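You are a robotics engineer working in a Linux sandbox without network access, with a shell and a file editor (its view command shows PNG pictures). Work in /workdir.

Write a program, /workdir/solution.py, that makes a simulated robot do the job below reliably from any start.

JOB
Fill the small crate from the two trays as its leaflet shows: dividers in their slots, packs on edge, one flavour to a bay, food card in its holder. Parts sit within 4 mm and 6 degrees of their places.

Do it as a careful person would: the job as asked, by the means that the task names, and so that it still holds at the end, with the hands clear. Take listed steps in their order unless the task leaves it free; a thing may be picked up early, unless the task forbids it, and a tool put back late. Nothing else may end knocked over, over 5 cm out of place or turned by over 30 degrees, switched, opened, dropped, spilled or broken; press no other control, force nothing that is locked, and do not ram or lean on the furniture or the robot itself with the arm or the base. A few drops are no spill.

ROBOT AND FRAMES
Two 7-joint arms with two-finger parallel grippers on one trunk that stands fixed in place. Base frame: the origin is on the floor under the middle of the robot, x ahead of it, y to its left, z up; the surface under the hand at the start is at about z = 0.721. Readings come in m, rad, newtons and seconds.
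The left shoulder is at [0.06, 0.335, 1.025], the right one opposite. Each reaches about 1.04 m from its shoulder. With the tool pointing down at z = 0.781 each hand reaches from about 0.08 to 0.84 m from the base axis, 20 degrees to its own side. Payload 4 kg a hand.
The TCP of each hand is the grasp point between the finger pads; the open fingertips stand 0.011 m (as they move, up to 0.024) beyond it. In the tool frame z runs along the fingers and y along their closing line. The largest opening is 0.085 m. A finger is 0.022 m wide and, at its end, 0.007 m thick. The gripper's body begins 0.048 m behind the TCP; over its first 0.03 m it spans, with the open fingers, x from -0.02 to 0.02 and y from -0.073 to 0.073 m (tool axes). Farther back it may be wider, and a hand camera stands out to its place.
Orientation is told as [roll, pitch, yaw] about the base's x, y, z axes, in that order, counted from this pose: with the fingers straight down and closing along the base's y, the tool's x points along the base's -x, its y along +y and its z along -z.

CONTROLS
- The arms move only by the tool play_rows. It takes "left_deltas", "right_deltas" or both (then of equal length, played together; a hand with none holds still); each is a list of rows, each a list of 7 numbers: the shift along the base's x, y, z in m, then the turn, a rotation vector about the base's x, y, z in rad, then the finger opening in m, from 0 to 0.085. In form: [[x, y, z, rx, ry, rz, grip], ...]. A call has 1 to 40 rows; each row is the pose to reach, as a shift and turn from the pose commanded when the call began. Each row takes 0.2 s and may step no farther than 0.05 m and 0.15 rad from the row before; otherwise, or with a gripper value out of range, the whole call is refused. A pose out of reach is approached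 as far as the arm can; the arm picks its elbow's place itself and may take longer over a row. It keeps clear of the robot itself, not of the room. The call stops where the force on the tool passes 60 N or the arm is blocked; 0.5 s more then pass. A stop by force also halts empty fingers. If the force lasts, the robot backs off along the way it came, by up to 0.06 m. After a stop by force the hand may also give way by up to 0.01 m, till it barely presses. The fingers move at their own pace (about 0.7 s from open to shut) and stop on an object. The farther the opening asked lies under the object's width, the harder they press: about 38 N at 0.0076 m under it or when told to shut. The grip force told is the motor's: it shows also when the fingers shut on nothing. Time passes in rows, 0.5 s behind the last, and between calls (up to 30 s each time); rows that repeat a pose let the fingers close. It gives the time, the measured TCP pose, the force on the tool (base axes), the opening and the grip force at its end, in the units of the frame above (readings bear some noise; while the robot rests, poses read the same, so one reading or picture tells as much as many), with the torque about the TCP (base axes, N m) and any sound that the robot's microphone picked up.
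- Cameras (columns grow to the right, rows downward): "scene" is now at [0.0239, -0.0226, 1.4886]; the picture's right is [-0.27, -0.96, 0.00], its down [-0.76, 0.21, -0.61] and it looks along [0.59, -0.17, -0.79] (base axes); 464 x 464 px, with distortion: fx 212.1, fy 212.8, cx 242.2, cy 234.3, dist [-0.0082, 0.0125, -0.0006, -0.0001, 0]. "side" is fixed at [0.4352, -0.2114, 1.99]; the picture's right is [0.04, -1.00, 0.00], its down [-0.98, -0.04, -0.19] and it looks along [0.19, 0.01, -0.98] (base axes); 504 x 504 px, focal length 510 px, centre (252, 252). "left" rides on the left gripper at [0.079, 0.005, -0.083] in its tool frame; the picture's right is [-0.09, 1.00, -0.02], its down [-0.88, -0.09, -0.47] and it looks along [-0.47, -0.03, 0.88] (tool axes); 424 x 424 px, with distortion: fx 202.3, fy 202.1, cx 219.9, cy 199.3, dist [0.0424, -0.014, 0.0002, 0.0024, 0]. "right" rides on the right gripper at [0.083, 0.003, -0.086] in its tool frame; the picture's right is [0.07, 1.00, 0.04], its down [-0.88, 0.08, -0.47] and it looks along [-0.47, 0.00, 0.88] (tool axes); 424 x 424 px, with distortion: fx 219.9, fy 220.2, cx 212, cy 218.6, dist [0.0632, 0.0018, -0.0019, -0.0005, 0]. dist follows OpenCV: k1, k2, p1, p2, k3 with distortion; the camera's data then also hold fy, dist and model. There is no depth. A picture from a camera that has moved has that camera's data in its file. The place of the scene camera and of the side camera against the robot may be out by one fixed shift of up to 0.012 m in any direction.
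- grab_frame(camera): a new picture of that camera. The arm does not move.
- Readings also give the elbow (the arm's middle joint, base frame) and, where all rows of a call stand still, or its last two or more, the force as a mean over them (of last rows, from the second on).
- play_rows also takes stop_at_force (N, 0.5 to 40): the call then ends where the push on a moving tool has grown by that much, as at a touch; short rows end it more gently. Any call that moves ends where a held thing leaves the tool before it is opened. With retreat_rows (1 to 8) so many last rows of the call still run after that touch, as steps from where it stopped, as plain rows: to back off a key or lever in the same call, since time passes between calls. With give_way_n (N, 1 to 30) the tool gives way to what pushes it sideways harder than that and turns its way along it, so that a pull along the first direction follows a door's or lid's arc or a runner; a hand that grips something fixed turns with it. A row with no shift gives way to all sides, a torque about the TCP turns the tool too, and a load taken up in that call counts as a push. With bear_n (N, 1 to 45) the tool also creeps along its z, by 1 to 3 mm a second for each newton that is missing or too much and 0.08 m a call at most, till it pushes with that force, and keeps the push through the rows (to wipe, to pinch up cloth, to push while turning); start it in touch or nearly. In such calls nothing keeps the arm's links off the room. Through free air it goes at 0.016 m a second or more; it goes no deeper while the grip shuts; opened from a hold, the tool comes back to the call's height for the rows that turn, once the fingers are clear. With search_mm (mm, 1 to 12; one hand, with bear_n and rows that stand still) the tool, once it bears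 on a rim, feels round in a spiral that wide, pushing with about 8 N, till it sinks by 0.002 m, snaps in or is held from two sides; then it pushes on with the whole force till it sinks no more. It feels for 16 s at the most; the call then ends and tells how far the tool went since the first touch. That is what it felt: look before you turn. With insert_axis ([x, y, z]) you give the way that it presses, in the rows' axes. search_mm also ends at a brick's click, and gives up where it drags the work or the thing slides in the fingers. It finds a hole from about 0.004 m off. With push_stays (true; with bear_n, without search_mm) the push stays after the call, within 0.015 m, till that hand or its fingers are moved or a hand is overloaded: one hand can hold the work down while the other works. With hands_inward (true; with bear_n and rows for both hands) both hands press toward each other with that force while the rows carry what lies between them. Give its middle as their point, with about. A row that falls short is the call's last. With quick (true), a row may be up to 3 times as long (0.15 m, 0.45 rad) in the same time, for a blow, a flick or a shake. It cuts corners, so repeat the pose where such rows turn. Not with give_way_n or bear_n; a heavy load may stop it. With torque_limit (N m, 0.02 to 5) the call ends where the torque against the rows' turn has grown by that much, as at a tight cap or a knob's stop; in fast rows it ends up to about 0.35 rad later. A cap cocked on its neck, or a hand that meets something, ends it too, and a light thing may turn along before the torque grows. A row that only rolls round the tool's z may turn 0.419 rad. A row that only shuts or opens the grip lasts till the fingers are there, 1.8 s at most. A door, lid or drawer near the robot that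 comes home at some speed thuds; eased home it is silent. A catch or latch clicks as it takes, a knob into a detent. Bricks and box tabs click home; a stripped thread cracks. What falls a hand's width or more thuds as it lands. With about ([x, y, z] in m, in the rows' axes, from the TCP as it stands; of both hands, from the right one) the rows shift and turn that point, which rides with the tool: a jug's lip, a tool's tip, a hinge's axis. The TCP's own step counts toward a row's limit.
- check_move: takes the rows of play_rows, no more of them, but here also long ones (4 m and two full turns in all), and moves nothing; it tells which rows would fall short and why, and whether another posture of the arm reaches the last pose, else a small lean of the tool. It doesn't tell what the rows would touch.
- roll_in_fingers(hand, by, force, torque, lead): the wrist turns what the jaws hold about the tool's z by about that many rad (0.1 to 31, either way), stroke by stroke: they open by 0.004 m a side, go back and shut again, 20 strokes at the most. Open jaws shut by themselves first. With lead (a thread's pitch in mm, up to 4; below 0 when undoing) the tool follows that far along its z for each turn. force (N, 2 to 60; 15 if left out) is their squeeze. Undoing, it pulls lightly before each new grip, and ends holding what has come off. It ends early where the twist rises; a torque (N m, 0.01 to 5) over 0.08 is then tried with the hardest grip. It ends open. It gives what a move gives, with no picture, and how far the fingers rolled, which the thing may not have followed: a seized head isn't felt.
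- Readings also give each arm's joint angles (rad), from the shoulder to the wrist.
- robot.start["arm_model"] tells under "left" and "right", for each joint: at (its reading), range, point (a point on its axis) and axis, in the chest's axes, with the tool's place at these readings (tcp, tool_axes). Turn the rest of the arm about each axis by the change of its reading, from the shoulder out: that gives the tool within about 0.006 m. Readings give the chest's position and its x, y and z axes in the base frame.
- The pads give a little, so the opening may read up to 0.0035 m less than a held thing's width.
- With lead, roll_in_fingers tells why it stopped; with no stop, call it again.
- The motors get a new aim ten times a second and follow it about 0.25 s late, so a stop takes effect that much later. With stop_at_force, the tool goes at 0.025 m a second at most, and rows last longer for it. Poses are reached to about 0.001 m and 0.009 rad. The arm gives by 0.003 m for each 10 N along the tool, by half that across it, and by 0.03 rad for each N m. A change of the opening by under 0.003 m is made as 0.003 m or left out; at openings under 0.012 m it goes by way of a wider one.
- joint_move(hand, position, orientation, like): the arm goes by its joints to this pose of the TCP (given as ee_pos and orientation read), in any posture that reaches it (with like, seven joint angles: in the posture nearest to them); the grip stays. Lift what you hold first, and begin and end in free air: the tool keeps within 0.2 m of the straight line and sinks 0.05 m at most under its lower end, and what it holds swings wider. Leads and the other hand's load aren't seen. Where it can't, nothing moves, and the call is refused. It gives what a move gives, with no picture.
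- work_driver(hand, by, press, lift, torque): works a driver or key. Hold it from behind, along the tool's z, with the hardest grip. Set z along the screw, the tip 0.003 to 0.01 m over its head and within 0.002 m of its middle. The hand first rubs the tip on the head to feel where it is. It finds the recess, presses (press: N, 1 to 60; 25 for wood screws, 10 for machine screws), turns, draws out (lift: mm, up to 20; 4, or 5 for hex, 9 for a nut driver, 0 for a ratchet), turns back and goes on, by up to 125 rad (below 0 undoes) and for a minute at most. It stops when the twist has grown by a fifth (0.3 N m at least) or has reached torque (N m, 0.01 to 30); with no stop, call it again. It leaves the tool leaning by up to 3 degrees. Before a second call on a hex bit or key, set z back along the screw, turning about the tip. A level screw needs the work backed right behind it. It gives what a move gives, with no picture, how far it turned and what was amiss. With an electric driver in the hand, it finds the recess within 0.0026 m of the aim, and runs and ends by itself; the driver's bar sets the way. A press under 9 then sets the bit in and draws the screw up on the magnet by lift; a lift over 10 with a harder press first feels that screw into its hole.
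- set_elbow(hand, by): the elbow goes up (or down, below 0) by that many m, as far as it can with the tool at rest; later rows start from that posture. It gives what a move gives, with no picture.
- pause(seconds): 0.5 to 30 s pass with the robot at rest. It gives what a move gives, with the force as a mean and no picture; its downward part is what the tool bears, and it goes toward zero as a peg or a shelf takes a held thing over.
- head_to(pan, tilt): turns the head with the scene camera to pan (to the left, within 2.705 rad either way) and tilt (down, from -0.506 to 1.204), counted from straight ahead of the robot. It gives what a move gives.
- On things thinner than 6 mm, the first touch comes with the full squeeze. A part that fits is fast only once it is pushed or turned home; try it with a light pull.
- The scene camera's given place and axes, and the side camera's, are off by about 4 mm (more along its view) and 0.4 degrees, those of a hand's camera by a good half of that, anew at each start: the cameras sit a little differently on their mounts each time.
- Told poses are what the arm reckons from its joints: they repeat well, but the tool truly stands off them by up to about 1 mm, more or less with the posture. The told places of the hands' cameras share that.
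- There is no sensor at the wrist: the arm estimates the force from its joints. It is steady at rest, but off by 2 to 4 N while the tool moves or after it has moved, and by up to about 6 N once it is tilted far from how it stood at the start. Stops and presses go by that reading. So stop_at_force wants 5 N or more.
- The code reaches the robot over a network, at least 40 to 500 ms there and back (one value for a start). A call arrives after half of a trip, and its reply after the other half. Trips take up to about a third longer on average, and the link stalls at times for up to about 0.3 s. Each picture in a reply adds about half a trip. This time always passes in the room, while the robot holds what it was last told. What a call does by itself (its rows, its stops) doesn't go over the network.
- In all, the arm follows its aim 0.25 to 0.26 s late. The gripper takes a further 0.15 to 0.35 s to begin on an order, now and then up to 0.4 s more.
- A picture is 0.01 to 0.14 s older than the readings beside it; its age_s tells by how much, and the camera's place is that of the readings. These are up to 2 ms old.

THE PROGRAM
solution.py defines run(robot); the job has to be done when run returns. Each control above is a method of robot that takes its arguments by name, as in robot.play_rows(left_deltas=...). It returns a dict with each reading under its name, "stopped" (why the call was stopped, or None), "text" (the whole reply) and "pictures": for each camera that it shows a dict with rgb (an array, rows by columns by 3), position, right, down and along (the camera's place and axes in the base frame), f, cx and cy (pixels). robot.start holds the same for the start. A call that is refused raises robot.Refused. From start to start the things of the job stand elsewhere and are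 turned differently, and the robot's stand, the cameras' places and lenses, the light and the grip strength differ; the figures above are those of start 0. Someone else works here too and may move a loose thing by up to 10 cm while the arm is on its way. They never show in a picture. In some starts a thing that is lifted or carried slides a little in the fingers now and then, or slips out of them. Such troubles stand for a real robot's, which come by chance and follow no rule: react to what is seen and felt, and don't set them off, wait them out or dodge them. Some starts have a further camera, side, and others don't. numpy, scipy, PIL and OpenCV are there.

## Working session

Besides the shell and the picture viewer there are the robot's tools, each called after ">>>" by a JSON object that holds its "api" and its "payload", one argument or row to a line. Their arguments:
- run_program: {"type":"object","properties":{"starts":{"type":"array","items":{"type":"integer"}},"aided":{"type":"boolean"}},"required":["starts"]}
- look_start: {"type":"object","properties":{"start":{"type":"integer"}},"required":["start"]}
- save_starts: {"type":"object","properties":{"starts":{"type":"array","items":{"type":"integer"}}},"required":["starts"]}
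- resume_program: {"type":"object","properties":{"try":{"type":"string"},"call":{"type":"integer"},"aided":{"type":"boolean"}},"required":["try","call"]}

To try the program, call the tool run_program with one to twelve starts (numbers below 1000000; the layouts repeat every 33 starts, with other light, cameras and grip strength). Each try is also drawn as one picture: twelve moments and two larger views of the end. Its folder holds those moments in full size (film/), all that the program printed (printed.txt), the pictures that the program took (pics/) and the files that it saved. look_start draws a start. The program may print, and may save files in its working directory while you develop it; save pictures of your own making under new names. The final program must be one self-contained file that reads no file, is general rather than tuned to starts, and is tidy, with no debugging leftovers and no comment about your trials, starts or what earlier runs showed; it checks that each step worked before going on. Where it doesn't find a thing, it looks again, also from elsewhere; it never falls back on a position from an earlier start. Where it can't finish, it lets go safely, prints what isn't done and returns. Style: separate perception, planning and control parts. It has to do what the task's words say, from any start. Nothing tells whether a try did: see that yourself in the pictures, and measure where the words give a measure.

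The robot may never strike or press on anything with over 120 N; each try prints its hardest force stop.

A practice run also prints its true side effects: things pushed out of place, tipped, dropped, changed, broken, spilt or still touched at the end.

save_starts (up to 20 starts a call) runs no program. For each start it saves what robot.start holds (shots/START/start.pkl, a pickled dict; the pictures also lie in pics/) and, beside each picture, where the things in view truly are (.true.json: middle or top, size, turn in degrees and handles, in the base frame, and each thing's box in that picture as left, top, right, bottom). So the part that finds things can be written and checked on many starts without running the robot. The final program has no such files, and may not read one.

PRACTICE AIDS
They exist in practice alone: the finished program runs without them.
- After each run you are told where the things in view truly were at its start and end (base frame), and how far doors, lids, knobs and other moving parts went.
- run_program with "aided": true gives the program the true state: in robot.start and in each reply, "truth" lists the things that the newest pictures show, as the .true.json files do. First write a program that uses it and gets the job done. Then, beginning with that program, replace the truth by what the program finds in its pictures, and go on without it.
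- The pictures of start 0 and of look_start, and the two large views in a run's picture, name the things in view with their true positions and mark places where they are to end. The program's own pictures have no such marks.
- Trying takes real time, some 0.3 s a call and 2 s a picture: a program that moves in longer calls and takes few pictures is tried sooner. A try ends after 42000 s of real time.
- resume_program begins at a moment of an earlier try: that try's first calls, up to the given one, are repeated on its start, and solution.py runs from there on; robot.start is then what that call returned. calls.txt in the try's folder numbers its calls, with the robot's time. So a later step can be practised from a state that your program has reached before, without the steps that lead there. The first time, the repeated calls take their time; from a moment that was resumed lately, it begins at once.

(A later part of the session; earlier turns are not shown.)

```bash
cd /workdir; cat src/0_head.py src/1_picture.py
```

```text
"""Fill the small crate as its leaflet shows: dividers, packs by flavour, food card.

Lengths are in metres and angles in radians. A pose is a 4 x 4 matrix in the base frame.
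The crate's frame lies on the table under the middle of its rim, y along its length.
A part's frame lies in the middle of its top edge, x along that edge and z up.
A hand's frame lies between the shut fingertips, x toward its camera and z toward its wrist.
"""
from collections import namedtuple
from copy import copy
from dataclasses import dataclass, field
from functools import cache, cached_property
from heapq import heappop, heappush
from itertools import product

import cv2
import numpy as np
from scipy.ndimage import gaussian_filter1d, uniform_filter1d
from scipy.optimize import least_squares, linear_sum_assignment, minimize
from scipy.spatial.transform import Rotation

DEG = np.pi / 180

# ======================================================================================
# The things of the job and the robot's build
# ======================================================================================

# least_lean: how far the hand has to lean for its camera to see the far end of the held part.
Shape = namedtuple("Shape", "name length thickness height rest_top grip_depth least_lean")
DIVIDER = Shape("divider", 0.197, 0.004, 0.062, 0.068, 0.015, 10 * DEG)
PACK = Shape("pack", 0.186, 0.021, 0.088, 0.092, 0.013, 0.0)
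CARD = Shape("food card", 0.110, 0.002, 0.070, 0.076, 0.012, 20 * DEG)

FLAVOURS = ("strawberry", "pandan", "vanilla", "chocolate", "orange")
PACKS_PER_BAY = 3

RIM_HEIGHT = 0.099
RIM_OUTER = (0.1125, 0.2055)
RIM_INNER = (0.1004, 0.1934)
CRATE_FLOOR = 0.004
SLOTS_Y = (0.117, 0.039, -0.039, -0.117)
BAYS_Y = (0.156, 0.078, 0.0, -0.078, -0.156)
BAY_PITCH = 0.0243
HOLDER_X, HOLDER_TOP = -0.1165, 0.122
TRAY_PITCH, TRAY_SLOTS = 0.040, 8

TABLE_GUESS = 0.72
SHOULDERS = {"left": np.array([0.06, 0.335, 1.025]), "right": np.array([0.06, -0.335, 1.025])}
UPPER_ARM, FOREARM, HAND_LENGTH = 0.421, 0.314, 0.333
TIP_BEYOND_TCP = 0.024
FINGER_WIDTH = 0.022
WIDE_OPEN = 0.085


# ======================================================================================
# Geometry
# ======================================================================================

def pose(position=(0, 0, 0), heading=0.0, side=0.0, lean=0.0):
    """Turn by heading about z, tip by side about x, then lean the z axis back toward -x."""
    matrix = np.eye(4)
    matrix[:3, :3] = Rotation.from_euler("ZXY", [heading, side, -lean]).as_matrix()
    matrix[:3, 3] = position
    return matrix


def angles_of(matrix):
    """Heading, side and lean of a pose."""
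    return Rotation.from_matrix(matrix[:3, :3]).as_euler("ZXY") * (1, 1, -1)


def heading_of(matrix):
    return np.arctan2(-matrix[0, 1], matrix[1, 1])


def shifted(matrix, shift):
    """The pose moved along the base's axes."""
    return pose(shift) @ matrix


def raised(matrix, height):
    return shifted(matrix, (0, 0, height))


def apply(matrix, points):
    return np.asarray(points, float) @ matrix[:3, :3].T + matrix[:3, 3]


def relative(frame, matrix):
    """The pose as seen in the given frame."""
    return np.linalg.solve(frame, matrix)


def facing(top, like):
    """The part's pose, end for end if that brings it nearer to the other."""
    return top if top[:3, 0] @ like[:3, 0] >= 0 else top @ pose(heading=np.pi)


def turn_between(first, second):
    return Rotation.from_matrix(second[:3, :3] @ first[:3, :3].T).as_rotvec()


def distance(first, second):
    return np.linalg.norm(first[:3, 3] - second[:3, 3])


def wrap(angle, period=2 * np.pi):
    return (angle + period / 2) % period - period / 2


def grid(xs, ys, z=0.0):
    """Points of a level plane as an array of len(xs) x len(ys) x 3."""
    return np.stack(np.broadcast_arrays(np.asarray(xs)[:, None], np.asarray(ys)[None], z), -1)


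def span(half, step):
    count = int(round(half / step))
    return np.arange(-count, count + 1) * step


# ======================================================================================
# Perception: pictures and the crate
# ======================================================================================

class Picture:
    """A camera picture that can be read at points of the room."""

    def __init__(self, data, hand=None, opening=0.0, mount=np.zeros(6), white=np.ones(3)):
        self.rgb = np.asarray(data["rgb"], np.float32)
        self.focal = np.array([data["f"], data.get("fy", data["f"])])
        self.centre = np.array([data["cx"], data["cy"]]) - 0.5
        self.dist = data.get("dist", (0, 0, 0, 0, 0))
        self.told = pose(data["position"])
        axes = np.array([data["right"], data["down"], data["along"]]).T
        self.told[:3, :3] = Rotation.from_matrix(axes).as_matrix()
        self.hand, self.white = hand, white
        self.set_mount(mount)
        self.clear = np.ones(self.rgb.shape[:2], np.float32)
        if hand is not None:
            self._mask_gripper(opening)

    @cached_property
    def grey(self):
        return np.log(cv2.GaussianBlur(self.rgb[..., :2].mean(-1), (0, 0), 0.5) + 20)

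    def set_mount(self, mount):
        """Correct the told camera pose by a shift and a rotation vector in its own axes."""
        error = pose(mount[:3])
        error[:3, :3] = Rotation.from_rotvec(mount[3:]).as_matrix()
        self.camera = self.told @ error

    def _mask_gripper(self, opening):
        gap = opening / 2 - 0.001
        tip = 0.013 * (opening / WIDE_OPEN) ** 3 - 0.003
        finger = [(0.013, gap, tip), (0.013, gap + 0.012, tip),
                  (0.016, gap, 0.045), (0.016, gap + 0.016, 0.045)]
        links = [(0.018, gap, tip + 0.036), (0.018, gap + 0.036, tip + 0.04),
                 (0.022, gap - 0.002, 0.09), (0.022, 0.08, 0.095), (0.022, 0.075, 0.065)]
        palm = [(0.02, 0.0, 0.078), (0.02, 0.05, 0.078), (0.035, 0.0, 0.11), (0.035, 0.05, 0.11)]
        for piece, mirror in product((finger, links, palm), (1, -1)):
            corners = [(x * flip, y * mirror, z) for x, y, z in piece for flip in (1, -1)]
            self._mask(apply(self.hand, corners))

    def _mask(self, corners):
        pixels = self.project(corners, limit=np.inf).clip(-5000, 5000)
        cv2.fillConvexPoly(self.clear, cv2.convexHull(pixels.round().astype(np.int32)), 0)

    def past(self, top, shape):
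        """The same picture without what the part at this pose hides."""
        picture = copy(self)
        picture.clear = self.clear.copy()
        half = np.array([shape.length / 2 + 0.008, shape.thickness / 2 + 0.002])
        picture._mask(apply(top, [(*half * (x, y), z) for x, y, z in
                                  product((1, -1), (1, -1), (0.002, -shape.height - 0.01))]))
        return picture

    def project(self, points, limit=3.0):
        local = (points - self.camera[:3, 3]) @ self.camera[:3, :3]
        depth = np.maximum(local[..., 2], 1e-3)
        x, y = local[..., 0] / depth, local[..., 1] / depth
        k1, k2, p1, p2, k3 = self.dist
        square = x * x + y * y
        r = np.minimum(square, 3.0)
        gain = 1 + r * (k1 + r * (k2 + r * k3))
        pixels = np.stack([x * gain + 2 * p1 * x * y + p2 * (r + 2 * x * x),
                           y * gain + p1 * (r + 2 * y * y) + 2 * p2 * x * y], -1)
        pixels = pixels * self.focal + self.centre
        pixels[square > limit] = -1000
        return pixels

    def read(self, pixels, layer=None):
        """Values of a layer (the colours by default) at the pixels, and which are in view."""
        layer = self.rgb if layer is None else layer
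        flat = pixels.reshape(-1, 2).astype(np.float32)
        count = len(flat)
        flat = np.pad(flat, ((0, -count % 1024), (0, 0))).reshape(-1, 1024, 2)
        values = cv2.remap(layer, flat, None, cv2.INTER_LINEAR)
        clear = cv2.remap(self.clear, flat, None, cv2.INTER_LINEAR)
        shape = pixels.shape[:-1]
        return (values.reshape(-1, *layer.shape[2:])[:count].reshape(shape + layer.shape[2:]),
                clear.ravel()[:count].reshape(shape) > 0.99)

    def sample(self, points, layer=None):
        return self.read(self.project(points), layer)


def blueness(rgb):
    excess = (rgb[..., 2] - rgb[..., :2].max(-1)) / (rgb[..., 2] + 20)
    return np.clip((excess - 0.10) / 0.2, 0, 1).astype(np.float32)


def rim_outline(half, step):
    """Points along the straight parts of a rim edge, with their outward normals."""
    points, normals = [], []
    for axis, sign in product((0, 1), (-1, 1)):
        for along in span(RIM_INNER[1 - axis] - 0.006, step):
            point, normal = [along, along, RIM_HEIGHT], [0, 0, 0]
            point[axis], normal[axis] = sign * half[axis], sign
            points.append(point)
            normals.append(normal)
    return np.array(points), np.array(normals, float)


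def search_crate(pictures, guess, reach, turn, step, heights=(0.0,)):
    """The pose near the guess whose rim is blue and whose surroundings are not, and its score."""
    edge, normals = rim_outline(RIM_OUTER, 0.025)
    outside = edge + normals * max(0.006, 1.5 * step)
    probes = np.stack([edge - normals * max(0.006, step), outside, outside * (1, 1, 0)])
    shifts = np.concatenate([grid(span(reach[0], step), span(reach[1], step), z).reshape(-1, 3)
                             for z in heights])
    layers = [blueness(cv2.GaussianBlur(p.rgb, (0, 0), 0.8)) for p in pictures]
    best = (-np.inf, guess)
    for angle in span(turn, step / 0.25):
        turned = guess @ pose(heading=angle)
        points = apply(turned, probes)[None] + shifts[:, None, None]
        score = 0
        for picture, layer in zip(pictures, layers):
            blue, seen = picture.sample(points, layer)
            around = np.where(seen[:, 1:], blue[:, 1:], 1).min(1)
            score = score + ((blue[:, 0] - around) * (seen[:, 0] & seen[:, 1])).mean(1)
        index = score.argmax()
        if score[index] > best[0]:
            best = (score[index], shifted(turned, shifts[index]))
    return best[1], best[0] / len(pictures)


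class Rim:
    """Fits the crate's pose, and if asked the cameras' mounts, to the rim's two top edges."""

    def __init__(self):
        outer, outer_normals = rim_outline(RIM_OUTER, 0.005)
        inner, inner_normals = rim_outline(RIM_INNER, 0.005)
        self.points = np.concatenate([outer, inner])
        self.off_rim = np.concatenate([outer_normals, -inner_normals])
        self.is_outer = np.arange(len(self.points)) < len(outer)
        self.along = np.cross(self.off_rim, (0, 0, 1))

    def edges(self, picture, crate, window):
        """Indices of the edge points found, their pixels and the edge's normals there."""
        points = apply(crate, self.points)
        pixels = picture.project(points)
        tangent = picture.project(apply(crate, self.points + self.along * 1e-3)) - pixels
        off_rim = picture.project(apply(crate, self.points + self.off_rim * 1e-3)) - pixels
        normal = tangent[:, ::-1] * (1, -1) / (np.linalg.norm(tangent, axis=1)[:, None] + 1e-9)
        normal *= np.sign((normal * off_rim).sum(1))[:, None]
        steps = span(window + 2, 0.5)
        profile, seen = picture.read(pixels[:, None] + normal[:, None] * steps[:, None],
                                     cv2.GaussianBlur(picture.rgb, (0, 0), 0.7))
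        slope = np.linalg.norm(profile[:, 2:] - profile[:, :-2], axis=-1)
        slope[:, :3] = slope[:, -3:] = 0
        rows, peak = np.arange(len(points)), slope.argmax(1).clip(3, slope.shape[1] - 4)
        before, top, after = (slope[rows, peak + k] for k in (-1, 0, 1))
        offset = steps[peak + 1] + 0.25 * (before - after) / (before - 2 * top + after - 1e-6)
        facing = (apply(np.linalg.inv(crate), picture.camera[:3, 3]) - self.points) * self.off_rim
        good = (seen.all(1) & (top > 8) & (before > 0) & (after > 0)
                & (blueness(profile[rows, peak - 3]) > 0.3)
                & ~(self.is_outer & (facing.sum(1) > 0)))
        return np.flatnonzero(good), (pixels + normal * offset[:, None])[good], normal[good]

    def errors(self, picture, crate, edges):
        indices, pixels, normals = edges
        return ((picture.project(apply(crate, self.points[indices])) - pixels) * normals).sum(1)

    def support(self, picture, crate):
        """How many points of the long and of the short edges lie where the pose has them."""
        edges = self.edges(picture, crate, 3)
        close = edges[0][abs(self.errors(picture, crate, edges)) < 0.8]
        long_edge = self.off_rim[close, 0] != 0
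        return long_edge.sum(), (~long_edge).sum()

    def fit(self, groups, crate, calibrate=False, free_height=False, windows=(6, 4, 2, 2)):
        """Groups are lists of pictures by one camera. Gives the pose and the groups' mounts."""
        spread = [0.02, 0.02, 0.02 if free_height else 1e-4, 5 * DEG]
        spread = np.array(spread + ([0.004] * 3 + [0.4 * DEG] * 3) * len(groups) * calibrate)
        pictures = [picture for group in groups for picture in group]

        def settle(values):
            values = values * spread
            mounts = values[4:].reshape(-1, 6)
            for group, mount in zip(groups, mounts):
                for picture in group:
                    picture.set_mount(mount)
            return crate @ pose(values[:3], values[3]), mounts

        def residuals(values, found):
            fitted = settle(values)[0]
            return np.concatenate([self.errors(p, fitted, e) for p, e in zip(pictures, found)]
                                  + [values])

        values = np.zeros(len(spread))
        for window in windows:
            fitted = settle(values)[0]
            found = [self.edges(picture, fitted, window) for picture in pictures]
            values = least_squares(residuals, values, args=(found,), loss="soft_l1", f_scale=0.3,
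                                   xtol=1e-4, ftol=1e-5, max_nfev=25).x
        return settle(values)


RIM = Rim()
```

```bash
cd /workdir; cat src/2_parts.py src/4_reach.py
```

```text
# ======================================================================================
# Perception: packs, dividers and the card
# ======================================================================================

DIAMONDS_X, DIAMOND_PITCH, DIAMOND_HALF = 0.0547, 0.0094, 0.0032
ZIGZAG_X = 0.0817

# Wrapper colours against the white of the table, as log ratios: red/green, blue/green.
WRAPPER_HUES = {"strawberry": (0.85, -0.15), "pandan": (-1.3, -0.08), "vanilla": (0.05, -0.25),
                "chocolate": (0.35, -0.18), "orange": (-0.02, 0.04)}


def white_of(pictures):
    """The colour cast of a camera, from the bright, pale pixels of its pictures."""
    pixels = np.concatenate([p.rgb[::4, ::4][p.clear[::4, ::4] > 0] for p in pictures])
    pale = pixels[(pixels.min(1) > 0.68 * pixels.max(1)) & (pixels.max(1) < 250)]
    white = np.median(pale[pale[:, 1] >= np.median(pale[:, 1])], 0)
    return white / white[1]


def hue_of(colours, white):
    level = np.log(np.asarray(colours) / white + 10)
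    return level[..., [0, 2]] - level[..., [1]]


def ripple(values, step):
    """What changes along the first axis within a diamond's pitch; this drops long glints."""
    return values - uniform_filter1d(values, int(DIAMOND_PITCH / step) | 1, 0, mode="nearest")


def pack_print(xs, ys):
    """The diamonds and the dark zigzag that are printed on a pack's top edge."""
    x, y = np.meshgrid(abs(xs), abs(ys), indexing="ij")
    nearest = np.round((x - DIAMONDS_X) / DIAMOND_PITCH).clip(-1, 1) * DIAMOND_PITCH + DIAMONDS_X
    diamonds = np.clip((DIAMOND_HALF - abs(x - nearest) - y) / 0.002 + 0.5, 0, 1)
    teeth = ZIGZAG_X - 0.0047 + abs(wrap(y, 0.0065))
    zigzag = np.clip(np.minimum(x - teeth, ZIGZAG_X - x) / 0.0015 + 0.5, 0, 1)
    return diamonds, -zigzag


def print_patches(step):
    """For each end's diamonds and zigzag: its middle, its points' x and y, and its pattern."""
    patches = []
    for end, (kind, middle, half_x, half_y) in product((1, -1), ((0, DIAMONDS_X, 0.018, 0.004),
                                                                 (1, 0.077, 0.007, 0.007))):
        xs, ys = end * middle + span(half_x, step), span(half_y, step)
        patches.append((kind, xs, ys, pack_print(xs, ys)[kind].astype(np.float32)))
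    return patches


def find_packs(pictures, frame, reach, turn, threshold=0.5):
    """Poses of the packs' top edges near the frame's level plane, best first."""
    step = 0.001
    half = np.array(reach) + (0.086, 0.008)
    xs, ys = span(half[0], step), span(half[1], step)
    found = []
    for angle in span(turn, 2 * DEG):
        turned = frame @ pose(heading=angle)
        sums, counts = np.zeros((2, 4, len(xs), len(ys)), np.float32)
        for picture in pictures:
            grey, seen = picture.sample(apply(turned, grid(xs, ys)), picture.grey)
            detail = ripple(grey, step) + 0.004 * np.cos(np.arange(len(ys), dtype=np.float32))
            for index, (_, px, py, pattern) in enumerate(print_patches(step)):
                pad = [(n // 2, n // 2) for n in pattern.shape]
                match = cv2.matchTemplate(detail, ripple(pattern, step), cv2.TM_CCOEFF_NORMED)
                whole = cv2.erode(seen.astype(np.uint8), np.ones(pattern.shape, np.uint8))
                offset = -int(round(px.mean() / step))
                sums[index] += np.roll(np.pad(match, pad) * whole, offset, 0)
                counts[index] += np.roll(whole, offset, 0)
        means = sums / np.maximum(counts, 1)
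        ends = np.maximum((counts[0] > 0) * 1.0 + (counts[2] > 0), 1.4)
        score = (0.7 * abs(means[0] + means[2]) + 0.3 * (means[1] + means[3])) / ends
        score[abs(xs) > reach[0]] = score[:, abs(ys) > reach[1]] = 0
        peaks = (score > threshold) & (score >= cv2.dilate(score, np.ones((9, 9), np.uint8)))
        found += [(score[i, j], turned @ pose((xs[i], ys[j], 0))) for i, j in np.argwhere(peaks)]
    return keep_best(found, (0.16, 0.017))


def keep_best(found, apart):
    """Of overlapping (score, pose) pairs the best ones."""
    kept = []
    for score, top in sorted(found, key=lambda pair: -pair[0]):
        if all((abs(relative(other, top)[:2, 3]) > apart).any() for _, other in kept):
            kept.append((score, top))
    return kept


class Print:
    """Compares a pack's print, patch by patch, with what a picture shows at a pose."""

    STEP = 0.0007

    def __init__(self):
        patches = print_patches(self.STEP)
        self.points = np.concatenate([grid(xs, ys).reshape(-1, 3) for _, xs, ys, _ in patches])
        self.cuts = np.cumsum([pattern.size for *_, pattern in patches])[:-1]
        models = [ripple(pattern, self.STEP) for *_, pattern in patches]
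        self.models = [model / np.linalg.norm(model) for model in models]

    def match(self, picture, top):
        """The correlation of each patch (diamonds, zigzag, diamonds, zigzag); NaN if hidden."""
        grey, seen = picture.sample(apply(top, self.points), picture.grey)
        matches = []
        for values, visible, model in zip(np.split(grey, self.cuts), np.split(seen, self.cuts),
                                          self.models):
            detail = ripple(values.reshape(model.shape), self.STEP)
            matches.append((detail * model).sum() / (np.linalg.norm(detail) + 0.004 * model.size ** 0.5)
                           if visible.all() else np.nan)
        return np.array(matches)

    def score(self, pictures, top, used):
        matches = np.array([self.match(picture, top) for picture in pictures])
        sums = np.where(used, np.nan_to_num(matches), 0).sum(0)
        weight = 0.7 * used[:, ::2].sum() + 0.3 * used[:, 1::2].sum()
        return (0.7 * abs(sums[::2].sum()) + 0.3 * sums[1::2].sum()) / max(weight, 0.7)

    def fit(self, pictures, top, spreads):
        """The best pose nearby and its score, given how far x, y, z, heading and lean may be off."""
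        used = ~np.isnan([self.match(picture, top) for picture in pictures])
        spreads = np.array(spreads) * (0.001, 0.001, 0.001, DEG, DEG)
        free = np.flatnonzero(spreads)

        def moved(values):
            change = spreads.copy()
            change[free] *= values
            return top @ pose(change[:3], change[3], 0, change[4])

        def cost(values):
            return 0.01 * values @ values - self.score(pictures, moved(values), used)

        axes = np.eye(len(free))
        first = min([axis * share for axis in axes for share in span(1.5, 0.5)], key=cost)
        best = minimize(cost, first, method="Nelder-Mead", options=dict(
            initial_simplex=np.r_[[first], first + 0.3 * axes], xatol=0.02, fatol=1e-3)).x
        return moved(best), self.score(pictures, moved(best), used)


PRINT = Print()
ON_THE_LEVEL, IN_THE_FINGERS = (2, 2, 0, 2, 0), (1.5, 1, 6, 1, 1)


def flavour_misfits(pictures, top):
    """How ill the wrapper's colour and the shade of its diamonds suit each flavour."""
    xs = np.r_[0.036:0.076:0.002]
    points = apply(top, grid(np.r_[-xs, xs], (-0.0045, 0.0045)))
    samples = [(picture.sample(points), picture.white) for picture in pictures]
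    colours = np.concatenate([colour[seen] / white for (colour, seen), white in samples])
    plain = colours[colours.min(1) <= np.percentile(colours.min(1), 60)]
    hue = np.median(hue_of(plain, 1), 0)
    dark = np.nansum([PRINT.match(picture, top)[::2] for picture in pictures]) < 0
    return np.array([np.hypot(*(hue - WRAPPER_HUES[flavour])) + 0.5 * (dark != (flavour == "vanilla"))
                     for flavour in FLAVOURS])


def name_flavours(misfits, wanted):
    """Share the wanted flavours out among the packs seen; None for a pack that is left over."""
    columns = [FLAVOURS.index(flavour) for flavour in wanted]
    names = [None] * len(misfits)
    for row, column in zip(*linear_sum_assignment(np.reshape(misfits, (-1, 5))[:, columns])):
        names[row] = wanted[column]
    return names


def card_tint(colours, white, shape):
    """How far the colours are those of a divider's board, or of the yellow card: 0 to 1."""
    red, blue = np.moveaxis(hue_of(colours, white), -1, 0)
    pale, full = (0.25, 0.42) if shape is CARD else (0.04, 0.12)
    return np.clip((-blue - pale) / (full - pale), 0, 1) * (red > -0.1) * (red < 0.35)


def strip_evidence(picture, frame, xs, ys, shape):
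    """For each point: whether a lit, thin edge runs through it, its tint, and if it is in view."""
    inside, outside = shape.thickness / 2 - 0.0010, shape.thickness / 2 + 0.0014
    points = apply(frame, grid(xs, ys))
    samples = [picture.sample(points + frame[:3, 1] * offset)
               for offset in (-inside, inside, -outside, outside)]
    colours = uniform_filter1d(np.stack([colour for colour, _ in samples]), 3, 1)
    seen = np.all([visible for _, visible in samples], 0)
    levels = np.log(colours + 10)
    steps = levels[:2] - levels[2:]
    uneven = np.sqrt(((levels[0] - levels[1]) ** 2).mean(-1))
    edges = np.sqrt((steps ** 2).mean(-1)).min(0) - 0.4 * uneven
    lit = steps[..., :2].mean(-1).max(0) > 0.03
    tint = card_tint(colours[:2].mean(0), picture.white, shape)
    return np.tanh(edges.clip(0) / 0.12) * lit * seen, tint, seen


def strip_map(pictures, frame, xs, ys, shape):
    """How well the pictures agree that a thin part's top edge runs through each point."""
    edges, tints, seen = map(np.array, zip(*(strip_evidence(picture, frame, xs, ys, shape)
                                             for picture in pictures)))
    agreement = np.sqrt(edges).sum(0) / seen.sum(0).clip(min(2, len(pictures)))
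    return np.where(seen, tints, 1).min(0) * agreement ** 2


def find_strips(pictures, frame, reach, turn, shape, threshold):
    """Scores and poses of thin top edges near the frame's level plane; their ends are rough."""
    step = 0.002
    xs, ys = span(reach[0] + shape.length / 2, step), span(reach[1], 0.0005)
    found = []
    for angle in span(turn, 0.6 * DEG):
        turned = frame @ pose(heading=angle)
        score = uniform_filter1d(strip_map(pictures, turned, xs, ys, shape),
                                 int(shape.length / step) | 1, 0, mode="constant")
        score[abs(xs) > reach[0] + step / 2] = 0
        peaks = (score > threshold) & (score >= cv2.dilate(score, np.ones((1, 9), np.uint8)))
        found += [(score[i, j], turned @ pose((xs[i], ys[j], 0)))
                  for i, j in np.argwhere(peaks) if i % 8 == len(xs) // 2 % 8]
    return keep_best(found, (0.05, 0.008))


def centre_strip(pictures, top, shape, reach):
    """Shift a thin part along its length to where both its upright ends show, and score it."""
    shifts = span(reach, 0.0005)
    strength = np.ones(len(shifts))
    for end in (-shape.length / 2, shape.length / 2):
        sums, counts = np.zeros((2, len(shifts)))
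        for picture in pictures:
            face = np.sign(relative(top, picture.camera)[1, 3]) * shape.thickness / 2
            points = grid(shifts + end, np.arange(0, -0.03, -0.002), face)[..., (0, 2, 1)]
            (before, seen), (after, seen_too) = (picture.sample(apply(top, points + (step, 0, 0)))
                                                 for step in (-0.0015, 0.0015))
            change = np.linalg.norm(np.log((after + 10) / (before + 10)), axis=-1)
            whole = (seen & seen_too).all(1)
            sums += np.tanh(change / 0.5).mean(1) * whole
            counts += whole
        strength *= sums / np.maximum(counts, 1) + 0.05
    top = top @ pose((shifts[strength.argmax()], 0, 0))
    body = strip_map(pictures, top, span(shape.length / 2, 0.002), span(0.001, 0.0005), shape)
    return body.max(1).mean() * np.sqrt(strength.max()), top


def find_thin_parts(pictures, frame, reach, turn, shape):
    """Scores and poses of the dividers or cards near the frame's level plane, best first."""
    found = [centre_strip(pictures, top, shape, 0.04)
             for _, top in find_strips(pictures, frame, reach, turn, shape, 0.3)]
    return keep_best(found, (0.95 * shape.length, 0.008))


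def strip_end_costs(picture, top, shape, shifts):
    """For each shift along its length: how ill the far end of a thin part's top edge fits."""
    xs = shape.length / 2 + np.arange(shifts[0] - 0.02, shifts[-1] + 0.006, shifts[1] - shifts[0])
    known = xs < shape.length / 2 + shifts[0]
    flank = shape.thickness / 2 + 0.002

    def levels(y):
        colours = picture.sample(apply(top, grid(xs, (y - flank, y, y + flank))))[0]
        level = np.log(colours + 15)
        return np.moveaxis(level - 0.6 * level.mean(-1, keepdims=True), 1, 0)

    def yellowness(y):
        left, middle, right = levels(y)[:, known]
        return (2 * middle - left - right).mean(0) @ (1, 1, -1.5)

    left, middle, right = levels(max(span(0.002, 0.00025), key=yellowness))
    own = np.linalg.norm(middle - np.median(middle[known], 0), axis=1)
    behind = np.min([np.linalg.norm(middle - left * share - right * (1 - share), axis=1)
                     for share in np.linspace(0, 1, 5)], 0)
    costs = np.cumsum(own - behind)
    return np.interp(shape.length / 2 + shifts, xs + (xs[1] - xs[0]) / 2, costs)


def rigid_fit(before, after):
    """The level motion that takes the ends of the first top edges nearest to the second's."""
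    ends = [(0.08, 0, 0), (-0.08, 0, 0)]
    old = np.concatenate([apply(top, ends) for top in before])[:, :2]
    new = np.concatenate([apply(facing(top, like), ends) for top, like in zip(after, before)])[:, :2]
    turn = np.angle(np.vdot((old - old.mean(0)) @ (1, 1j), (new - new.mean(0)) @ (1, 1j)))
    return pose((*new.mean(0), 0), turn) @ pose((*-old.mean(0), 0))


# ======================================================================================
# Planning: reach and views
# ======================================================================================

def wrist_of(hand):
    return hand[:3, 3] + hand[:3, 2] * HAND_LENGTH


def reachable(arm, hand, crate=None, margin=0.006):
    """Whether the arm, elbow up, holds this hand pose within its joints' ranges."""
    wrist = wrist_of(hand)
    line = wrist - SHOULDERS[arm]
    length = np.linalg.norm(line)
    if not 0.30 < length < UPPER_ARM + FOREARM - margin:
        return False
    if crate is not None and not inside_workspace(apply(np.linalg.inv(crate), wrist)):
        return False
    line = line / length
    up = np.array([0, 0, 1.0]) - line * line[2]
    along = (UPPER_ARM ** 2 - FOREARM ** 2 + length ** 2) / (2 * length)
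    rise = np.sqrt(max(UPPER_ARM ** 2 - along ** 2, 0))
    forearm = (line * (length - along) - up / np.linalg.norm(up) * rise) / FOREARM
    x, y, z = forearm @ hand[:3, :3]
    bend, roll = np.arccos(np.clip(-z, -1, 1)), np.arctan2(y, x)
    return 20 * DEG < bend < 110 * DEG and abs(roll) < 140 * DEG


def inside_workspace(point):
    """The room over the rack, the trays and the crate, for a wrist (crate's frame)."""
    return point[0] < 0.14 and -0.50 < point[1] < 0.62


def view_pose(arm, target, heading, standoff, side=0.0, lean=0.0, crate=None):
    """A hand pose whose camera sees the target, tipped no more than the arm's reach asks."""
    away = (target - SHOULDERS[arm]) * (1, 1, 0)
    axis = np.cross(away / np.linalg.norm(away), (0, 0, 1))
    for tip in np.arange(0, 56, 2) * DEG:
        hand = pose(target, heading, side, lean)
        hand[:3, :3] = Rotation.from_rotvec(axis * tip).as_matrix() @ hand[:3, :3]
        hand = hand @ pose((-0.04, 0, standoff))
        hand[2, 3] = max(hand[2, 3], target[2] + 0.06)
        if reachable(arm, hand, crate, margin=0.015):
            return hand
    return None


def parking_pose(arm):
    return pose((0.32, SHOULDERS[arm][1] * 1.5, 1.02))
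```

```bash
cd /workdir; cat src/5_plan.py src/6_control.py
```

```text
# ======================================================================================
# Planning: grasps and routes
# ======================================================================================

@dataclass(eq=False)
class Carrier:
    """The crate, a tray, or the footing of a single divider or card."""
    frame: np.ndarray
    is_tray: bool = False
    spots: list = field(default_factory=list)

    def add(self, local, shape, **contents):
        self.spots.append(Spot(self, local, shape, **contents))
        return self.spots[-1]


@dataclass(eq=False)
class Spot:
    """Somewhere for a part to stand, with the kind of part that it holds and that it wants."""
    carrier: Carrier
    local: np.ndarray
    shape: Shape
    holds: str = None
    wants: str = None
    nearer: "Spot" = None

    @property
    def top(self):
        return self.carrier.frame @ self.local


# For a pack that stands far off, the hand comes in tipped by `side`, tips the pack over its near
# foot by `tilt` and grips it with `twist` left between the two. `flip` turns the hand round.
Way = namedtuple("Way", "flip side tilt twist")
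Stations = namedtuple("Stations", "above astride gripping drawn lifted")
Transfer = namedtuple("Transfer", "source target arm lean pick place cost")

CLEARANCE = 0.015
HOVER = 0.04
RIB_HEIGHT = 0.025


def in_hand(shape, lean):
    """The pose of a gripped part in the hand's frame."""
    return np.linalg.inv(pose((0, 0, -shape.grip_depth), lean=lean))


def stations(top, shape, lean, way, crate):
    """The hand poses for taking the part up from this pose, or for setting it down there."""
    top = top @ pose(heading=way.flip)
    half = (0, 0, -shape.grip_depth / 2)
    foot = np.array([0, -np.sign(way.side) * shape.thickness / 2, -shape.height])
    tipped = top @ pose(foot, side=way.tilt) @ pose(-foot)
    astride = top @ pose(half, side=way.side) @ pose(half, lean=lean)
    gripping = tipped @ pose(half, side=way.twist) @ pose(half, lean=lean)
    above = shifted(astride, (top @ pose(side=way.side))[:3, 2] * (HOVER + shape.grip_depth))
    drawn = shifted(gripping, tipped[:3, 2] * RIB_HEIGHT)
    rise = crate[2, 3] + RIM_HEIGHT + CLEARANCE + shape.height - top[2, 3] - RIB_HEIGHT
    along = (top @ pose(side=way.tilt + way.twist))[:3, 2]
    return Stations(above, astride, gripping, drawn, shifted(drawn, along * rise / along[2]))


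class Planner:
    """Finds the transfers that bring a part to its place, by way of free spots if need be."""

    LEANS = np.arange(0, 46, 5) * DEG
    UPRIGHT, RELEASING, HEMMED_IN, FREE_TO_TIP = (0, 0, 0), (4, 4, 0), (8, 4, 2), (28, 11, 12)

    def __init__(self, crate):
        self.crate = crate
        self.way = cache(self._way)
        self.transfer = cache(self._transfer)

    def _way(self, spot, arm, lean, limits):
        """The cost and the least tipped way to reach the spot; the limits are in degrees."""
        most_side, most_tilt, most_twist = limits if spot.carrier.is_tray else self.UPRIGHT
        options = []
        for flip in (0, np.pi):
            across = (spot.top @ pose(heading=flip))[:3, 1]
            unit = np.sign(across @ (spot.top[:3, 3] - SHOULDERS[arm])) * DEG

            def reaches(which, *degrees):
                way = Way(flip, *(unit * np.array(degrees)))
                return all(reachable(arm, hand, self.crate) for hand in
                           stations(spot.top, spot.shape, lean, way, self.crate)[which])

            grips = [(min(tip, most_tilt), max(tip - most_tilt, 0))
                     for tip in range(most_tilt + most_twist + 1)]
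            grip = next((g for g in grips if reaches(slice(2, 5), sum(g), *g)), None)
            side = grip and next((side for side in range(sum(grip), most_side + 1)
                                  if reaches(slice(2), side, *grip)), None)
            if side is not None:
                options.append((0.1 * (side + grip[0]) + 0.6 * grip[1],
                                Way(flip, *(unit * np.array([side, *grip])))))
        return min(options, default=None)

    def _transfer(self, source, target, free_to_tip):
        limits = self.FREE_TO_TIP if free_to_tip else self.HEMMED_IN
        options = []
        for arm, lean in product(SHOULDERS, self.LEANS[self.LEANS >= source.shape.least_lean]):
            place = self.way(target, arm, lean, self.RELEASING)
            pick = place and self.way(source, arm, lean, limits)
            if pick:
                stretch = sum(np.linalg.norm(spot.top[:3, 3] - SHOULDERS[arm])
                              for spot in (source, target))
                cost = 3 + pick[0] + 2 * place[0] + 2.5 * lean ** 2 + stretch
                options.append(Transfer(source, target, arm, lean, pick[1], place[1], cost))
        return min(options, key=lambda option: option.cost, default=None)

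    def route(self, target, stock, stands, most=5):
        """The cheapest transfers that fill the target from the stock; None if there are none.

        Free spots of the stock may be refilled; on the stands only the wanted part may rest.
        """
        spots = stock + stands
        queue, known, order = [(0, 0, tuple(spot.holds for spot in spots), [])], set(), 0
        while queue:
            cost, _, state, route = heappop(queue)
            if route and route[-1].target is target:
                return route
            if state in known or len(route) == most:
                continue
            known.add(state)
            holds = dict(zip(spots, state))
            for source, goal in self._moves(holds, target):
                step = self.transfer(source, goal, holds.get(source.nearer) is None)
                if step:
                    after, order = {**holds, source: None, goal: holds[source]}, order + 1
                    heappush(queue, (cost + step.cost, order,
                                     tuple(after[spot] for spot in spots), route + [step]))
        return None

    @staticmethod
    def _moves(holds, target):
        """The wanted parts may go anywhere; those in their way go to free slots of a tray."""
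        free = [spot for spot, kind in holds.items() if kind is None and spot.shape is PACK]
        for source in [spot for spot, kind in holds.items() if kind == target.wants]:
            yield from ((source, goal) for goal in [target] + free * (source.shape is PACK))
            while holds.get(source.nearer) is not None:
                source = source.nearer
                yield from ((source, goal) for goal in free if goal.carrier.is_tray)


def lay_out(crate):
    """The parts' places in the leaflet's order, and the middles of the bays as stands."""
    divider_top, pack_top = CRATE_FLOOR + DIVIDER.height, CRATE_FLOOR + PACK.height
    places = [crate.add(pose((0, y, divider_top)), DIVIDER, wants=DIVIDER.name) for y in SLOTS_Y]
    places += [crate.add(pose((0, y + offset * BAY_PITCH, pack_top)), PACK, wants=flavour)
               for flavour, y in zip(FLAVOURS, BAYS_Y) for offset in (1, 0, -1)]
    places.append(crate.add(pose((HOLDER_X, 0, HOLDER_TOP), np.pi / 2), CARD, wants=CARD.name))
    return places, [crate.add(pose((0, y, pack_top)), PACK) for y in BAYS_Y]


# ======================================================================================
# Control
# ======================================================================================

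class Trouble(Exception):
    """A step did not work; the message says what was seen or felt."""


class Slip(Trouble):
    """The held part has left the fingers."""


class Arm:
    """One arm with its gripper and camera, moved by hand poses."""

    TOOL = pose((0, 0, TIP_BEYOND_TCP)) @ np.diag([1.0, -1, -1, 1])

    def __init__(self, robot, name):
        self.robot, self.name = robot, name
        self.reply = robot.start
        self.opening = min(self.width, WIDE_OPEN)
        self.mount, self.white = np.zeros(6), np.ones(3)
        self.aim = self.hand
        model = robot.start["arm_model"][name]
        sense = np.sign(np.dot(model["axis"][6], model["tool_axes"][2]))
        by_joint = -sense * self.reply[f"{name}_joint angles"][6]
        self.heading = by_joint + wrap(heading_of(self.aim) - by_joint)

    @property
    def width(self):
        return self.reply[f"{self.name}_gripper_width"]

    @property
    def squeeze(self):
        return self.reply[f"{self.name}_grasp_force"]

    @property
    def hand(self):
        """The measured hand pose."""
        tool = pose(self.reply[f"{self.name}_ee_pos"])
        turn = Rotation.from_euler("xyz", self.reply[f"{self.name}_orientation"])
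        tool[:3, :3] = turn.as_matrix() @ np.diag([-1.0, 1, -1])
        return tool @ np.linalg.inv(self.TOOL)

    def look(self):
        data = self.robot.grab_frame(camera=self.name)["pictures"][self.name]
        return Picture(data, self.hand, self.width, self.mount, self.white)

    def _path(self, start, heading, target, step):
        """Poses on the way: the wrist goes straight, so it stays within reach."""
        first = np.r_[heading, angles_of(start)[1:]]
        last = angles_of(target)
        sweep = np.linalg.norm(last - first)
        length = distance(start, target) + 0.05 * sweep
        count = int(np.ceil(max(length / step, sweep / (3 * step), 1)))
        shares = np.arange(1, count + 1) / count
        if step > 0.012:
            speeds = np.r_[0.4, np.ones(count), 0.4]
            shares = np.cumsum(speeds) / speeds.sum()
        path = []
        for share in shares:
            wrist = wrist_of(start) + (wrist_of(target) - wrist_of(start)) * share
            hand = pose(wrist, *(first + (last - first) * share)) @ pose((0, 0, -HAND_LENGTH))
            hand[2, 3] = start[2, 3] + (target[2, 3] - start[2, 3]) * share
            path.append(hand)
        return path

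    def _play(self, path, **options):
        """Play the poses; False where the hand was stopped or fell short."""
        for first in range(0, len(path), 40):
            chunk = path[first:first + 40]
            start = self.aim @ self.TOOL
            rows = [[*map(float, (hand @ self.TOOL)[:3, 3] - start[:3, 3]),
                     *map(float, turn_between(self.aim, hand)), float(self.opening)]
                    for hand in chunk]
            self.reply = self.robot.play_rows(**{f"{self.name}_deltas": rows}, **options)
            stopped = self.reply["stopped"] or "out of reach" in self.reply["text"]
            self.aim = self.hand if stopped else chunk[-1]
            for hand in chunk:
                self.heading += wrap(heading_of(hand) - self.heading)
            self.heading += wrap(heading_of(self.aim) - self.heading)
            if stopped:
                return False
        return True

    def move(self, *targets, opening=None, step=0.036, **options):
        """Go through the hand poses; False where the hand did not get to the last one."""
        if opening is not None:
            self.opening = opening
        path, start, heading = [], self.aim, self.heading
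        for target in targets:
            path += self._path(start, heading, target, step)
            start, heading = target, heading_of(target)
        return self._play(path + path[-1:], **options)

    def set_opening(self, opening):
        self.opening = opening
        return self._play([self.aim] * 5)

    def travel(self, target, height, opening=None):
        """Go to the pose, crossing over at this height at least."""
        corners = [raised(hand, height - hand[2, 3]) for hand in (self.aim, target)
                   if hand[2, 3] < height - 0.004]
        return self.move(*corners, target, opening=opening)


class Arms:
    """Both arms; one works while the other waits out of the way."""

    def __init__(self, robot):
        self.arms = {name: Arm(robot, name) for name in SHOULDERS}
        self.height = TABLE_GUESS + 0.16

    def use(self, name):
        self.park(*(other for other in self.arms if other != name))
        return self.arms[name]

    def park(self, *names):
        for name in names or self.arms:
            if distance(self.arms[name].aim, parking_pose(name)) > 0.01:
                self.arms[name].travel(parking_pose(name), self.height)
```

```bash
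cd /workdir; cat src/7_survey.py src/8_job.py
```

```text
# ======================================================================================
# Keeping track of the work
# ======================================================================================

# Views for the left arm, mirrored for the right: the x and y aimed at in the crate's frame, the
# heading, the height of the fingertips over the rim and the lean, with angles in degrees.
CRATE_VIEWS = ((0, 0.03, 0, 0.16, 0), (0, 0.10, 0, 0.10, 25), (0, 0.10, 55, 0.08, 0),
               (0, 0.10, -45, 0.09, 0), (0, 0.08, -90, 0.14, 20), (0, 0.12, -90, 0.10, -10))
RACK_VIEWS = ((-0.125, 0.04, -90, 0.09, 0), (-0.255, 0.04, -90, 0.09, 0), (-0.19, 0.06, 0, 0.11, 0))
TRAY_VIEWS = ((-0.10, 0.36, -90, 0.17, 0), (0.02, 0.37, -90, 0.15, 0))
SIDES = {"left": 1, "right": -1}


def restock(known, packs):
    """A tray with these (pose, flavour) packs, which keeps the free slots of the known one."""
    slots = [top for top, _ in packs]
    if known and packs:
        def misfit(motion):
            agreed = sum(spot.holds == flavour and distance(motion @ spot.top, top) < 0.012
                         for spot in known.spots for top, flavour in packs)
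            return distance(motion @ known.frame, known.frame) - agreed

        motion = min((rigid_fit([spot.top], slots[:1]) for spot in known.spots), key=misfit)
        slots += [motion @ spot.top for spot in known.spots
                  if all(distance(motion @ spot.top, top) > 0.025 for top, _ in packs)]
    elif known:
        slots = [spot.top for spot in known.spots]
    order = sorted(range(len(slots)), key=lambda index: slots[index][0, 3])
    tray = Carrier(slots[order[len(order) // 2]], is_tray=True)
    for index in order:
        tray.add(relative(tray.frame, slots[index]), PACK,
                 holds=packs[index][1] if index < len(packs) else None,
                 nearer=tray.spots[-1] if tray.spots else None)
    return tray


class Bench:
    """Where the crate and the parts are, kept up to date by the cameras."""

    def __init__(self, robot, arms):
        self.robot, self.arms = robot, arms
        self.crate = Carrier(pose((0.68, 0, TABLE_GUESS)))
        self.places, self.stands = lay_out(self.crate)
        self.trays, self.singles = {}, []

    @property
    def stock(self):
        return [spot for carrier in [*self.trays.values(), *self.singles] for spot in carrier.spots]

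    def missing(self, shape):
        return [place.wants for place in self.places if place.shape is shape and not place.holds]

    def views(self, name, table):
        arm, crate, side = self.arms.use(name), self.crate.frame, SIDES[name]
        pictures = []
        for x, y, heading, standoff, lean in table:
            hand = view_pose(name, apply(crate, (x, y * side, RIM_HEIGHT)),
                             heading_of(crate) + heading * side * DEG, standoff, 0, lean * DEG, crate)
            if hand is not None:
                arm.travel(hand, self.arms.height, WIDE_OPEN)
                pictures.append(arm.look())
        return pictures

    def spot_crate(self):
        """The crate's rough pose from the head, which turns if it does not see it."""
        for head in (None, (0.0, 0.9), (0.5, 0.9), (-0.5, 0.9)):
            if head:
                self.robot.head_to(pan=head[0], tilt=head[1])
            scene = [Picture(self.robot.grab_frame(camera="scene")["pictures"]["scene"])]
            crate, _ = search_crate(scene, pose((0.68, 0, self.crate.frame[2, 3])), (0.25, 0.42),
                                    30 * DEG, 0.016)
            crate, score = search_crate(scene, crate, (0.03, 0.03), 6 * DEG, 0.004)
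            if score > 0.45:
                return crate
        raise Trouble("the small crate is not to be seen")

    def survey(self):
        """Look at everything, calibrating the hands' cameras on the crate's rim."""
        self.arms.park()
        self.crate.frame = self.spot_crate()
        seen = {name: [self.views(name, table) for table in (CRATE_VIEWS, RACK_VIEWS, TRAY_VIEWS)]
                for name in SIDES}
        groups = [seen[name][0] for name in SIDES]
        crate, _ = search_crate(sum(groups, []), self.crate.frame, (0.028, 0.028), 3 * DEG, 0.004,
                                span(0.016, 0.004))
        self.crate.frame, mounts = RIM.fit(groups, crate, calibrate=True, free_height=True)
        self.arms.height = self.crate.frame[2, 3] + RIM_HEIGHT + 0.035
        for name, mount in zip(SIDES, mounts):
            arm, pictures = self.arms.arms[name], sum(seen[name], [])
            arm.mount, arm.white = mount, white_of(pictures)
            for picture in pictures:
                picture.set_mount(mount)
                picture.white = arm.white
        self.take_in_rack(seen["left"][1] + seen["right"][1])
        self.take_in_trays({name: seen[name][2] for name in SIDES})

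    def take_in_rack(self, pictures):
        self.singles = []
        for shape in (CARD, DIVIDER):
            level = self.crate.frame @ pose((-0.195, 0, shape.rest_top), np.pi / 2)
            found = [top for score, top in find_thin_parts(pictures, level, (0.16, 0.07), 9 * DEG, shape)
                     if score > 0.27 and all(abs(relative(other.frame, top)[1, 3]) > 0.006 or
                                             distance(other.frame, top) > 0.1 for other in self.singles)]
            for top in found[:len(self.missing(shape))]:
                self.singles.append(Carrier(top))
                self.singles[-1].add(np.eye(4), shape, holds=shape.name)

    def take_in_trays(self, pictures):
        found = []
        for name, side in SIDES.items():
            level = self.crate.frame @ pose((-0.06, 0.36 * side, PACK.rest_top), np.pi / 2)
            for _, top in find_packs(pictures[name], level, (0.11, 0.22), 16 * DEG):
                top = PRINT.fit(pictures[name], top, ON_THE_LEVEL)[0]
                found.append((name, top, flavour_misfits(pictures[name], top)))
        flavours = name_flavours([misfits for *_, misfits in found], self.missing(PACK))
        for name in SIDES:
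            packs = sorted(((top, flavour) for (side, top, _), flavour in zip(found, flavours)
                            if side == name and flavour),
                           key=lambda pack: relative(self.crate.frame, pack[0])[0, 3])
            if packs or name in self.trays:
                self.trays[name] = restock(self.trays.get(name), packs)

    def follow_crate(self, picture):
        """Refit the crate to a hand's picture; False unless it shows a long and a short side."""
        for windows in ((2, 2), (6, 3, 2)):
            crate = RIM.fit([[picture]], self.crate.frame, windows=windows)[0]
            along, across = RIM.support(picture, crate)
            if along >= 30 and across >= 22:
                self.crate.frame = crate
                return True
        return False

    def regain_crate(self, picture):
        """Find the crate in a hand's picture after it has been moved."""
        crate, _ = search_crate([picture], self.crate.frame, (0.12, 0.12), 24 * DEG, 0.008)
        crate, score = search_crate([picture], crate, (0.012, 0.012), 3 * DEG, 0.003)
        self.crate.frame = crate if score > 0.15 else self.spot_crate()

    def follow_tray(self, picture, tray):
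        """Refit a tray to the packs in a hand's picture, and give those packs' own poses."""
        spots = [spot for spot in tray.spots if spot.holds]
        seen = {}
        for _, top in find_packs([picture], tray.frame, (0.025, 0.19), 4 * DEG):
            spot = min(spots, key=lambda spot: distance(spot.top, top), default=None)
            if spot and abs(relative(spot.top, top)[1, 3]) < 0.016:
                seen[spot] = facing(PRINT.fit([picture], top, ON_THE_LEVEL)[0], spot.top)
        if seen:
            tray.frame = rigid_fit([spot.top for spot in seen], seen.values()) @ tray.frame
        return seen

    def locate(self, picture, spot):
        """The pose of the part at this spot, or None where the picture does not show it."""
        if spot.carrier.is_tray:
            return self.follow_tray(picture, spot.carrier).get(spot)
        if spot.shape is PACK:
            found = find_packs([picture], spot.top, (0.012, 0.011), 4 * DEG)
            return PRINT.fit([picture], found[0][1], ON_THE_LEVEL)[0] if found else None
        found = find_strips([picture], spot.top, (0, 0.007), 2.4 * DEG, spot.shape, 0.2)
        return found[0][1] if found else None


# ======================================================================================
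# Control: taking and setting down
# ======================================================================================

Openings = namedtuple("Openings", "astride tipping gripping releasing")
OPENINGS = {DIVIDER: Openings(0.016, 0.016, 0.0, 0.014), CARD: Openings(0.016, 0.016, 0.0, 0.014),
            PACK: Openings(0.032, 0.027, 0.018, 0.026)}
TOUCH = 8


class Handler:
    """Carries out one transfer, checking each step by camera, force and finger opening."""

    def __init__(self, bench, transfer):
        self.bench, self.transfer = bench, transfer
        self.arm = bench.arms.use(transfer.arm)
        self.shape = transfer.source.shape
        self.openings = OPENINGS[self.shape]
        self.held = None

    def stations(self, top, way):
        return stations(top, self.shape, self.transfer.lean, way, self.bench.crate.frame)

    def need(self, worked, doing):
        stopped = self.arm.reply["stopped"] or ""
        if self.held is not None and (
                "left the tool" in stopped or self.arm.width < self.shape.thickness * 0.88 - 0.0008):
            self.held = None
            raise Slip(f"the {self.shape.name} slipped out while {doing}")
        if not worked:
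            raise Trouble(f"{doing}: {stopped or 'out of reach'}")

    def take(self):
        arm, source, way = self.arm, self.transfer.source, self.transfer.pick
        self.need(arm.travel(self.stations(source.top, way).above, self.bench.arms.height,
                             self.openings.astride + 0.005 * abs(way.side)), "going to a part")
        top = self.bench.locate(arm.look(), source)
        if top is None:
            raise Trouble(f"the {self.shape.name} is not where it stood")
        at = self.stations(top, way)
        self.need(arm.move(at.above, at.astride, step=0.005, stop_at_force=TOUCH + 2), "reaching down")
        if way.tilt:
            self.need(arm.move(at.gripping, opening=self.openings.tipping, step=0.003,
                               stop_at_force=TOUCH + 2), "tipping a pack")
        arm.set_opening(self.openings.gripping)
        self.held = in_hand(self.shape, self.transfer.lean)
        self.need(arm.move(at.drawn, at.lifted, step=0.012), "lifting")
        source.holds, self.kind = None, source.holds

    def measure_held(self, picture):
        top = self.arm.hand @ self.held
        if self.shape is PACK:
            top, score = PRINT.fit([picture], top, IN_THE_FINGERS)
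        else:
            shifts = span(0.022, 0.00025)
            top = top @ pose((shifts[strip_end_costs(picture, top, self.shape, shifts).argmin()], 0, 0))
        return relative(self.arm.hand, top)

    def release_height(self):
        """How far over its rest a pack is let go, so that the fingers clear what stands by."""
        target = self.transfer.target
        if target.wants not in FLAVOURS:
            return 0.002 if self.shape is PACK else 0.0
        by_wall = abs(target.local[1, 3]) > RIM_INNER[1] - BAY_PITCH
        corner = self.shape.grip_depth + FINGER_WIDTH / 2 * np.sin(self.transfer.lean)
        return corner + 0.002 + by_wall * (RIM_HEIGHT - target.local[2, 3])

    def thread_divider(self):
        """Bring the divider's foot in under the rim askew, where its ends have room, then square it."""
        arm, target = self.arm, self.transfer.target

        def hand(foot_height, skew):
            top = raised(target.top, foot_height - CRATE_FLOOR)
            return top @ pose(heading=self.transfer.place.flip + skew) @ np.linalg.inv(self.held)

        over, under = RIM_HEIGHT + CLEARANCE, RIM_HEIGHT - 0.009
        skew = min((18 * DEG, -18 * DEG), key=lambda skew: np.linalg.norm(
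            wrist_of(hand(over, skew)) - SHOULDERS[arm.name]))
        self.need(arm.move(hand(over, skew)), "carrying")
        self.need(arm.move(hand(under, skew), hand(under, 0), step=0.01, stop_at_force=TOUCH),
                  "bringing a divider in")
        picture = arm.look()
        self.bench.follow_crate(picture.past(arm.hand @ self.held, DIVIDER))
        self.measure_held(picture)
        arm.move(hand(under, 0))

    def sight_target(self):
        """Carry the part near its target and refit the target's carrier; gives the picture."""
        arm, bench, target = self.arm, self.bench, self.transfer.target
        for _ in range(3):
            hands = [self.stations(target.top, self.transfer.place).lifted]
            if not target.carrier.is_tray:
                y = target.local[1, 3]
                shifts = sorted((side * np.clip(side * y, 0.09, 0.12) - y for side in (1, -1)), key=abs)
                hands[:0] = [shifted(hands[0], bench.crate.frame[:3, 1] * shift) for shift in shifts]
            hand = next((hand for hand in hands if reachable(arm.name, hand, margin=0.002)), None)
            if hand is None:
                raise Trouble("the place has moved out of reach")
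            self.need(arm.move(hand), "carrying")
            picture = arm.look()
            beyond = picture.past(arm.hand @ self.held, self.shape)
            if target.carrier.is_tray:
                bench.follow_tray(beyond, target.carrier)
                return picture
            if bench.follow_crate(beyond):
                return picture
            bench.regain_crate(beyond)
        raise Trouble("the crate's rim is not to be seen")

    def put(self):
        arm, target, way = self.arm, self.transfer.target, self.transfer.place
        measured = self.measure_held(self.sight_target())
        if self.shape is not PACK:
            self.held = measured
        correction = in_hand(self.shape, self.transfer.lean) @ np.linalg.inv(self.held)
        if self.shape is DIVIDER:
            self.thread_divider()
        else:
            self.need(arm.move(self.stations(target.top, way).lifted @ correction), "carrying")
        at = self.stations(target.top, way)
        down = raised(at.gripping @ correction, self.release_height())
        self.need(arm.move(down, step=0.005, stop_at_force=TOUCH)
                  or distance(arm.hand, down) < 0.008, "lowering")
        self.measure_held(arm.look())
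        arm.set_opening(self.openings.releasing if target.wants else self.openings.astride)
        target.holds, self.held = self.kind, None
        arm.move(raised(at.above, 0.02), step=0.012)
        picture = arm.look()
        if not target.carrier.is_tray:
            self.bench.follow_crate(picture)
        self.bench.locate(picture, target)


# ======================================================================================
# The job
# ======================================================================================

def fill(bench, place):
    stands = bench.stands[FLAVOURS.index(place.wants) + 1:] if place.shape is PACK else []
    route = Planner(bench.crate.frame).route(place, bench.stock, stands)
    if route is None:
        raise Trouble(f"no {place.wants} within reach")
    for transfer in route:
        handler = Handler(bench, transfer)
        try:
            handler.take()
            handler.put()
        except Trouble:
            if handler.held is not None:
                raise RuntimeError("stuck")
            handler.arm.set_opening(handler.openings.astride)
            handler.arm.move(raised(handler.arm.aim, max(0, bench.arms.height - handler.arm.aim[2, 3])))
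            raise


def fill_crate(bench):
    bench.survey()
    for place in bench.places:
        for attempt in range(3):
            try:
                fill(bench, place)
                break
            except Trouble as trouble:
                print(trouble)
                if attempt == 2:
                    raise
                if not isinstance(trouble, Slip):
                    bench.survey()


def run(robot):
    arms = Arms(robot)
    bench = Bench(robot, arms)
    try:
        fill_crate(bench)
    except Trouble as trouble:
        print(f"Not done: {trouble}")
    arms.park()
```

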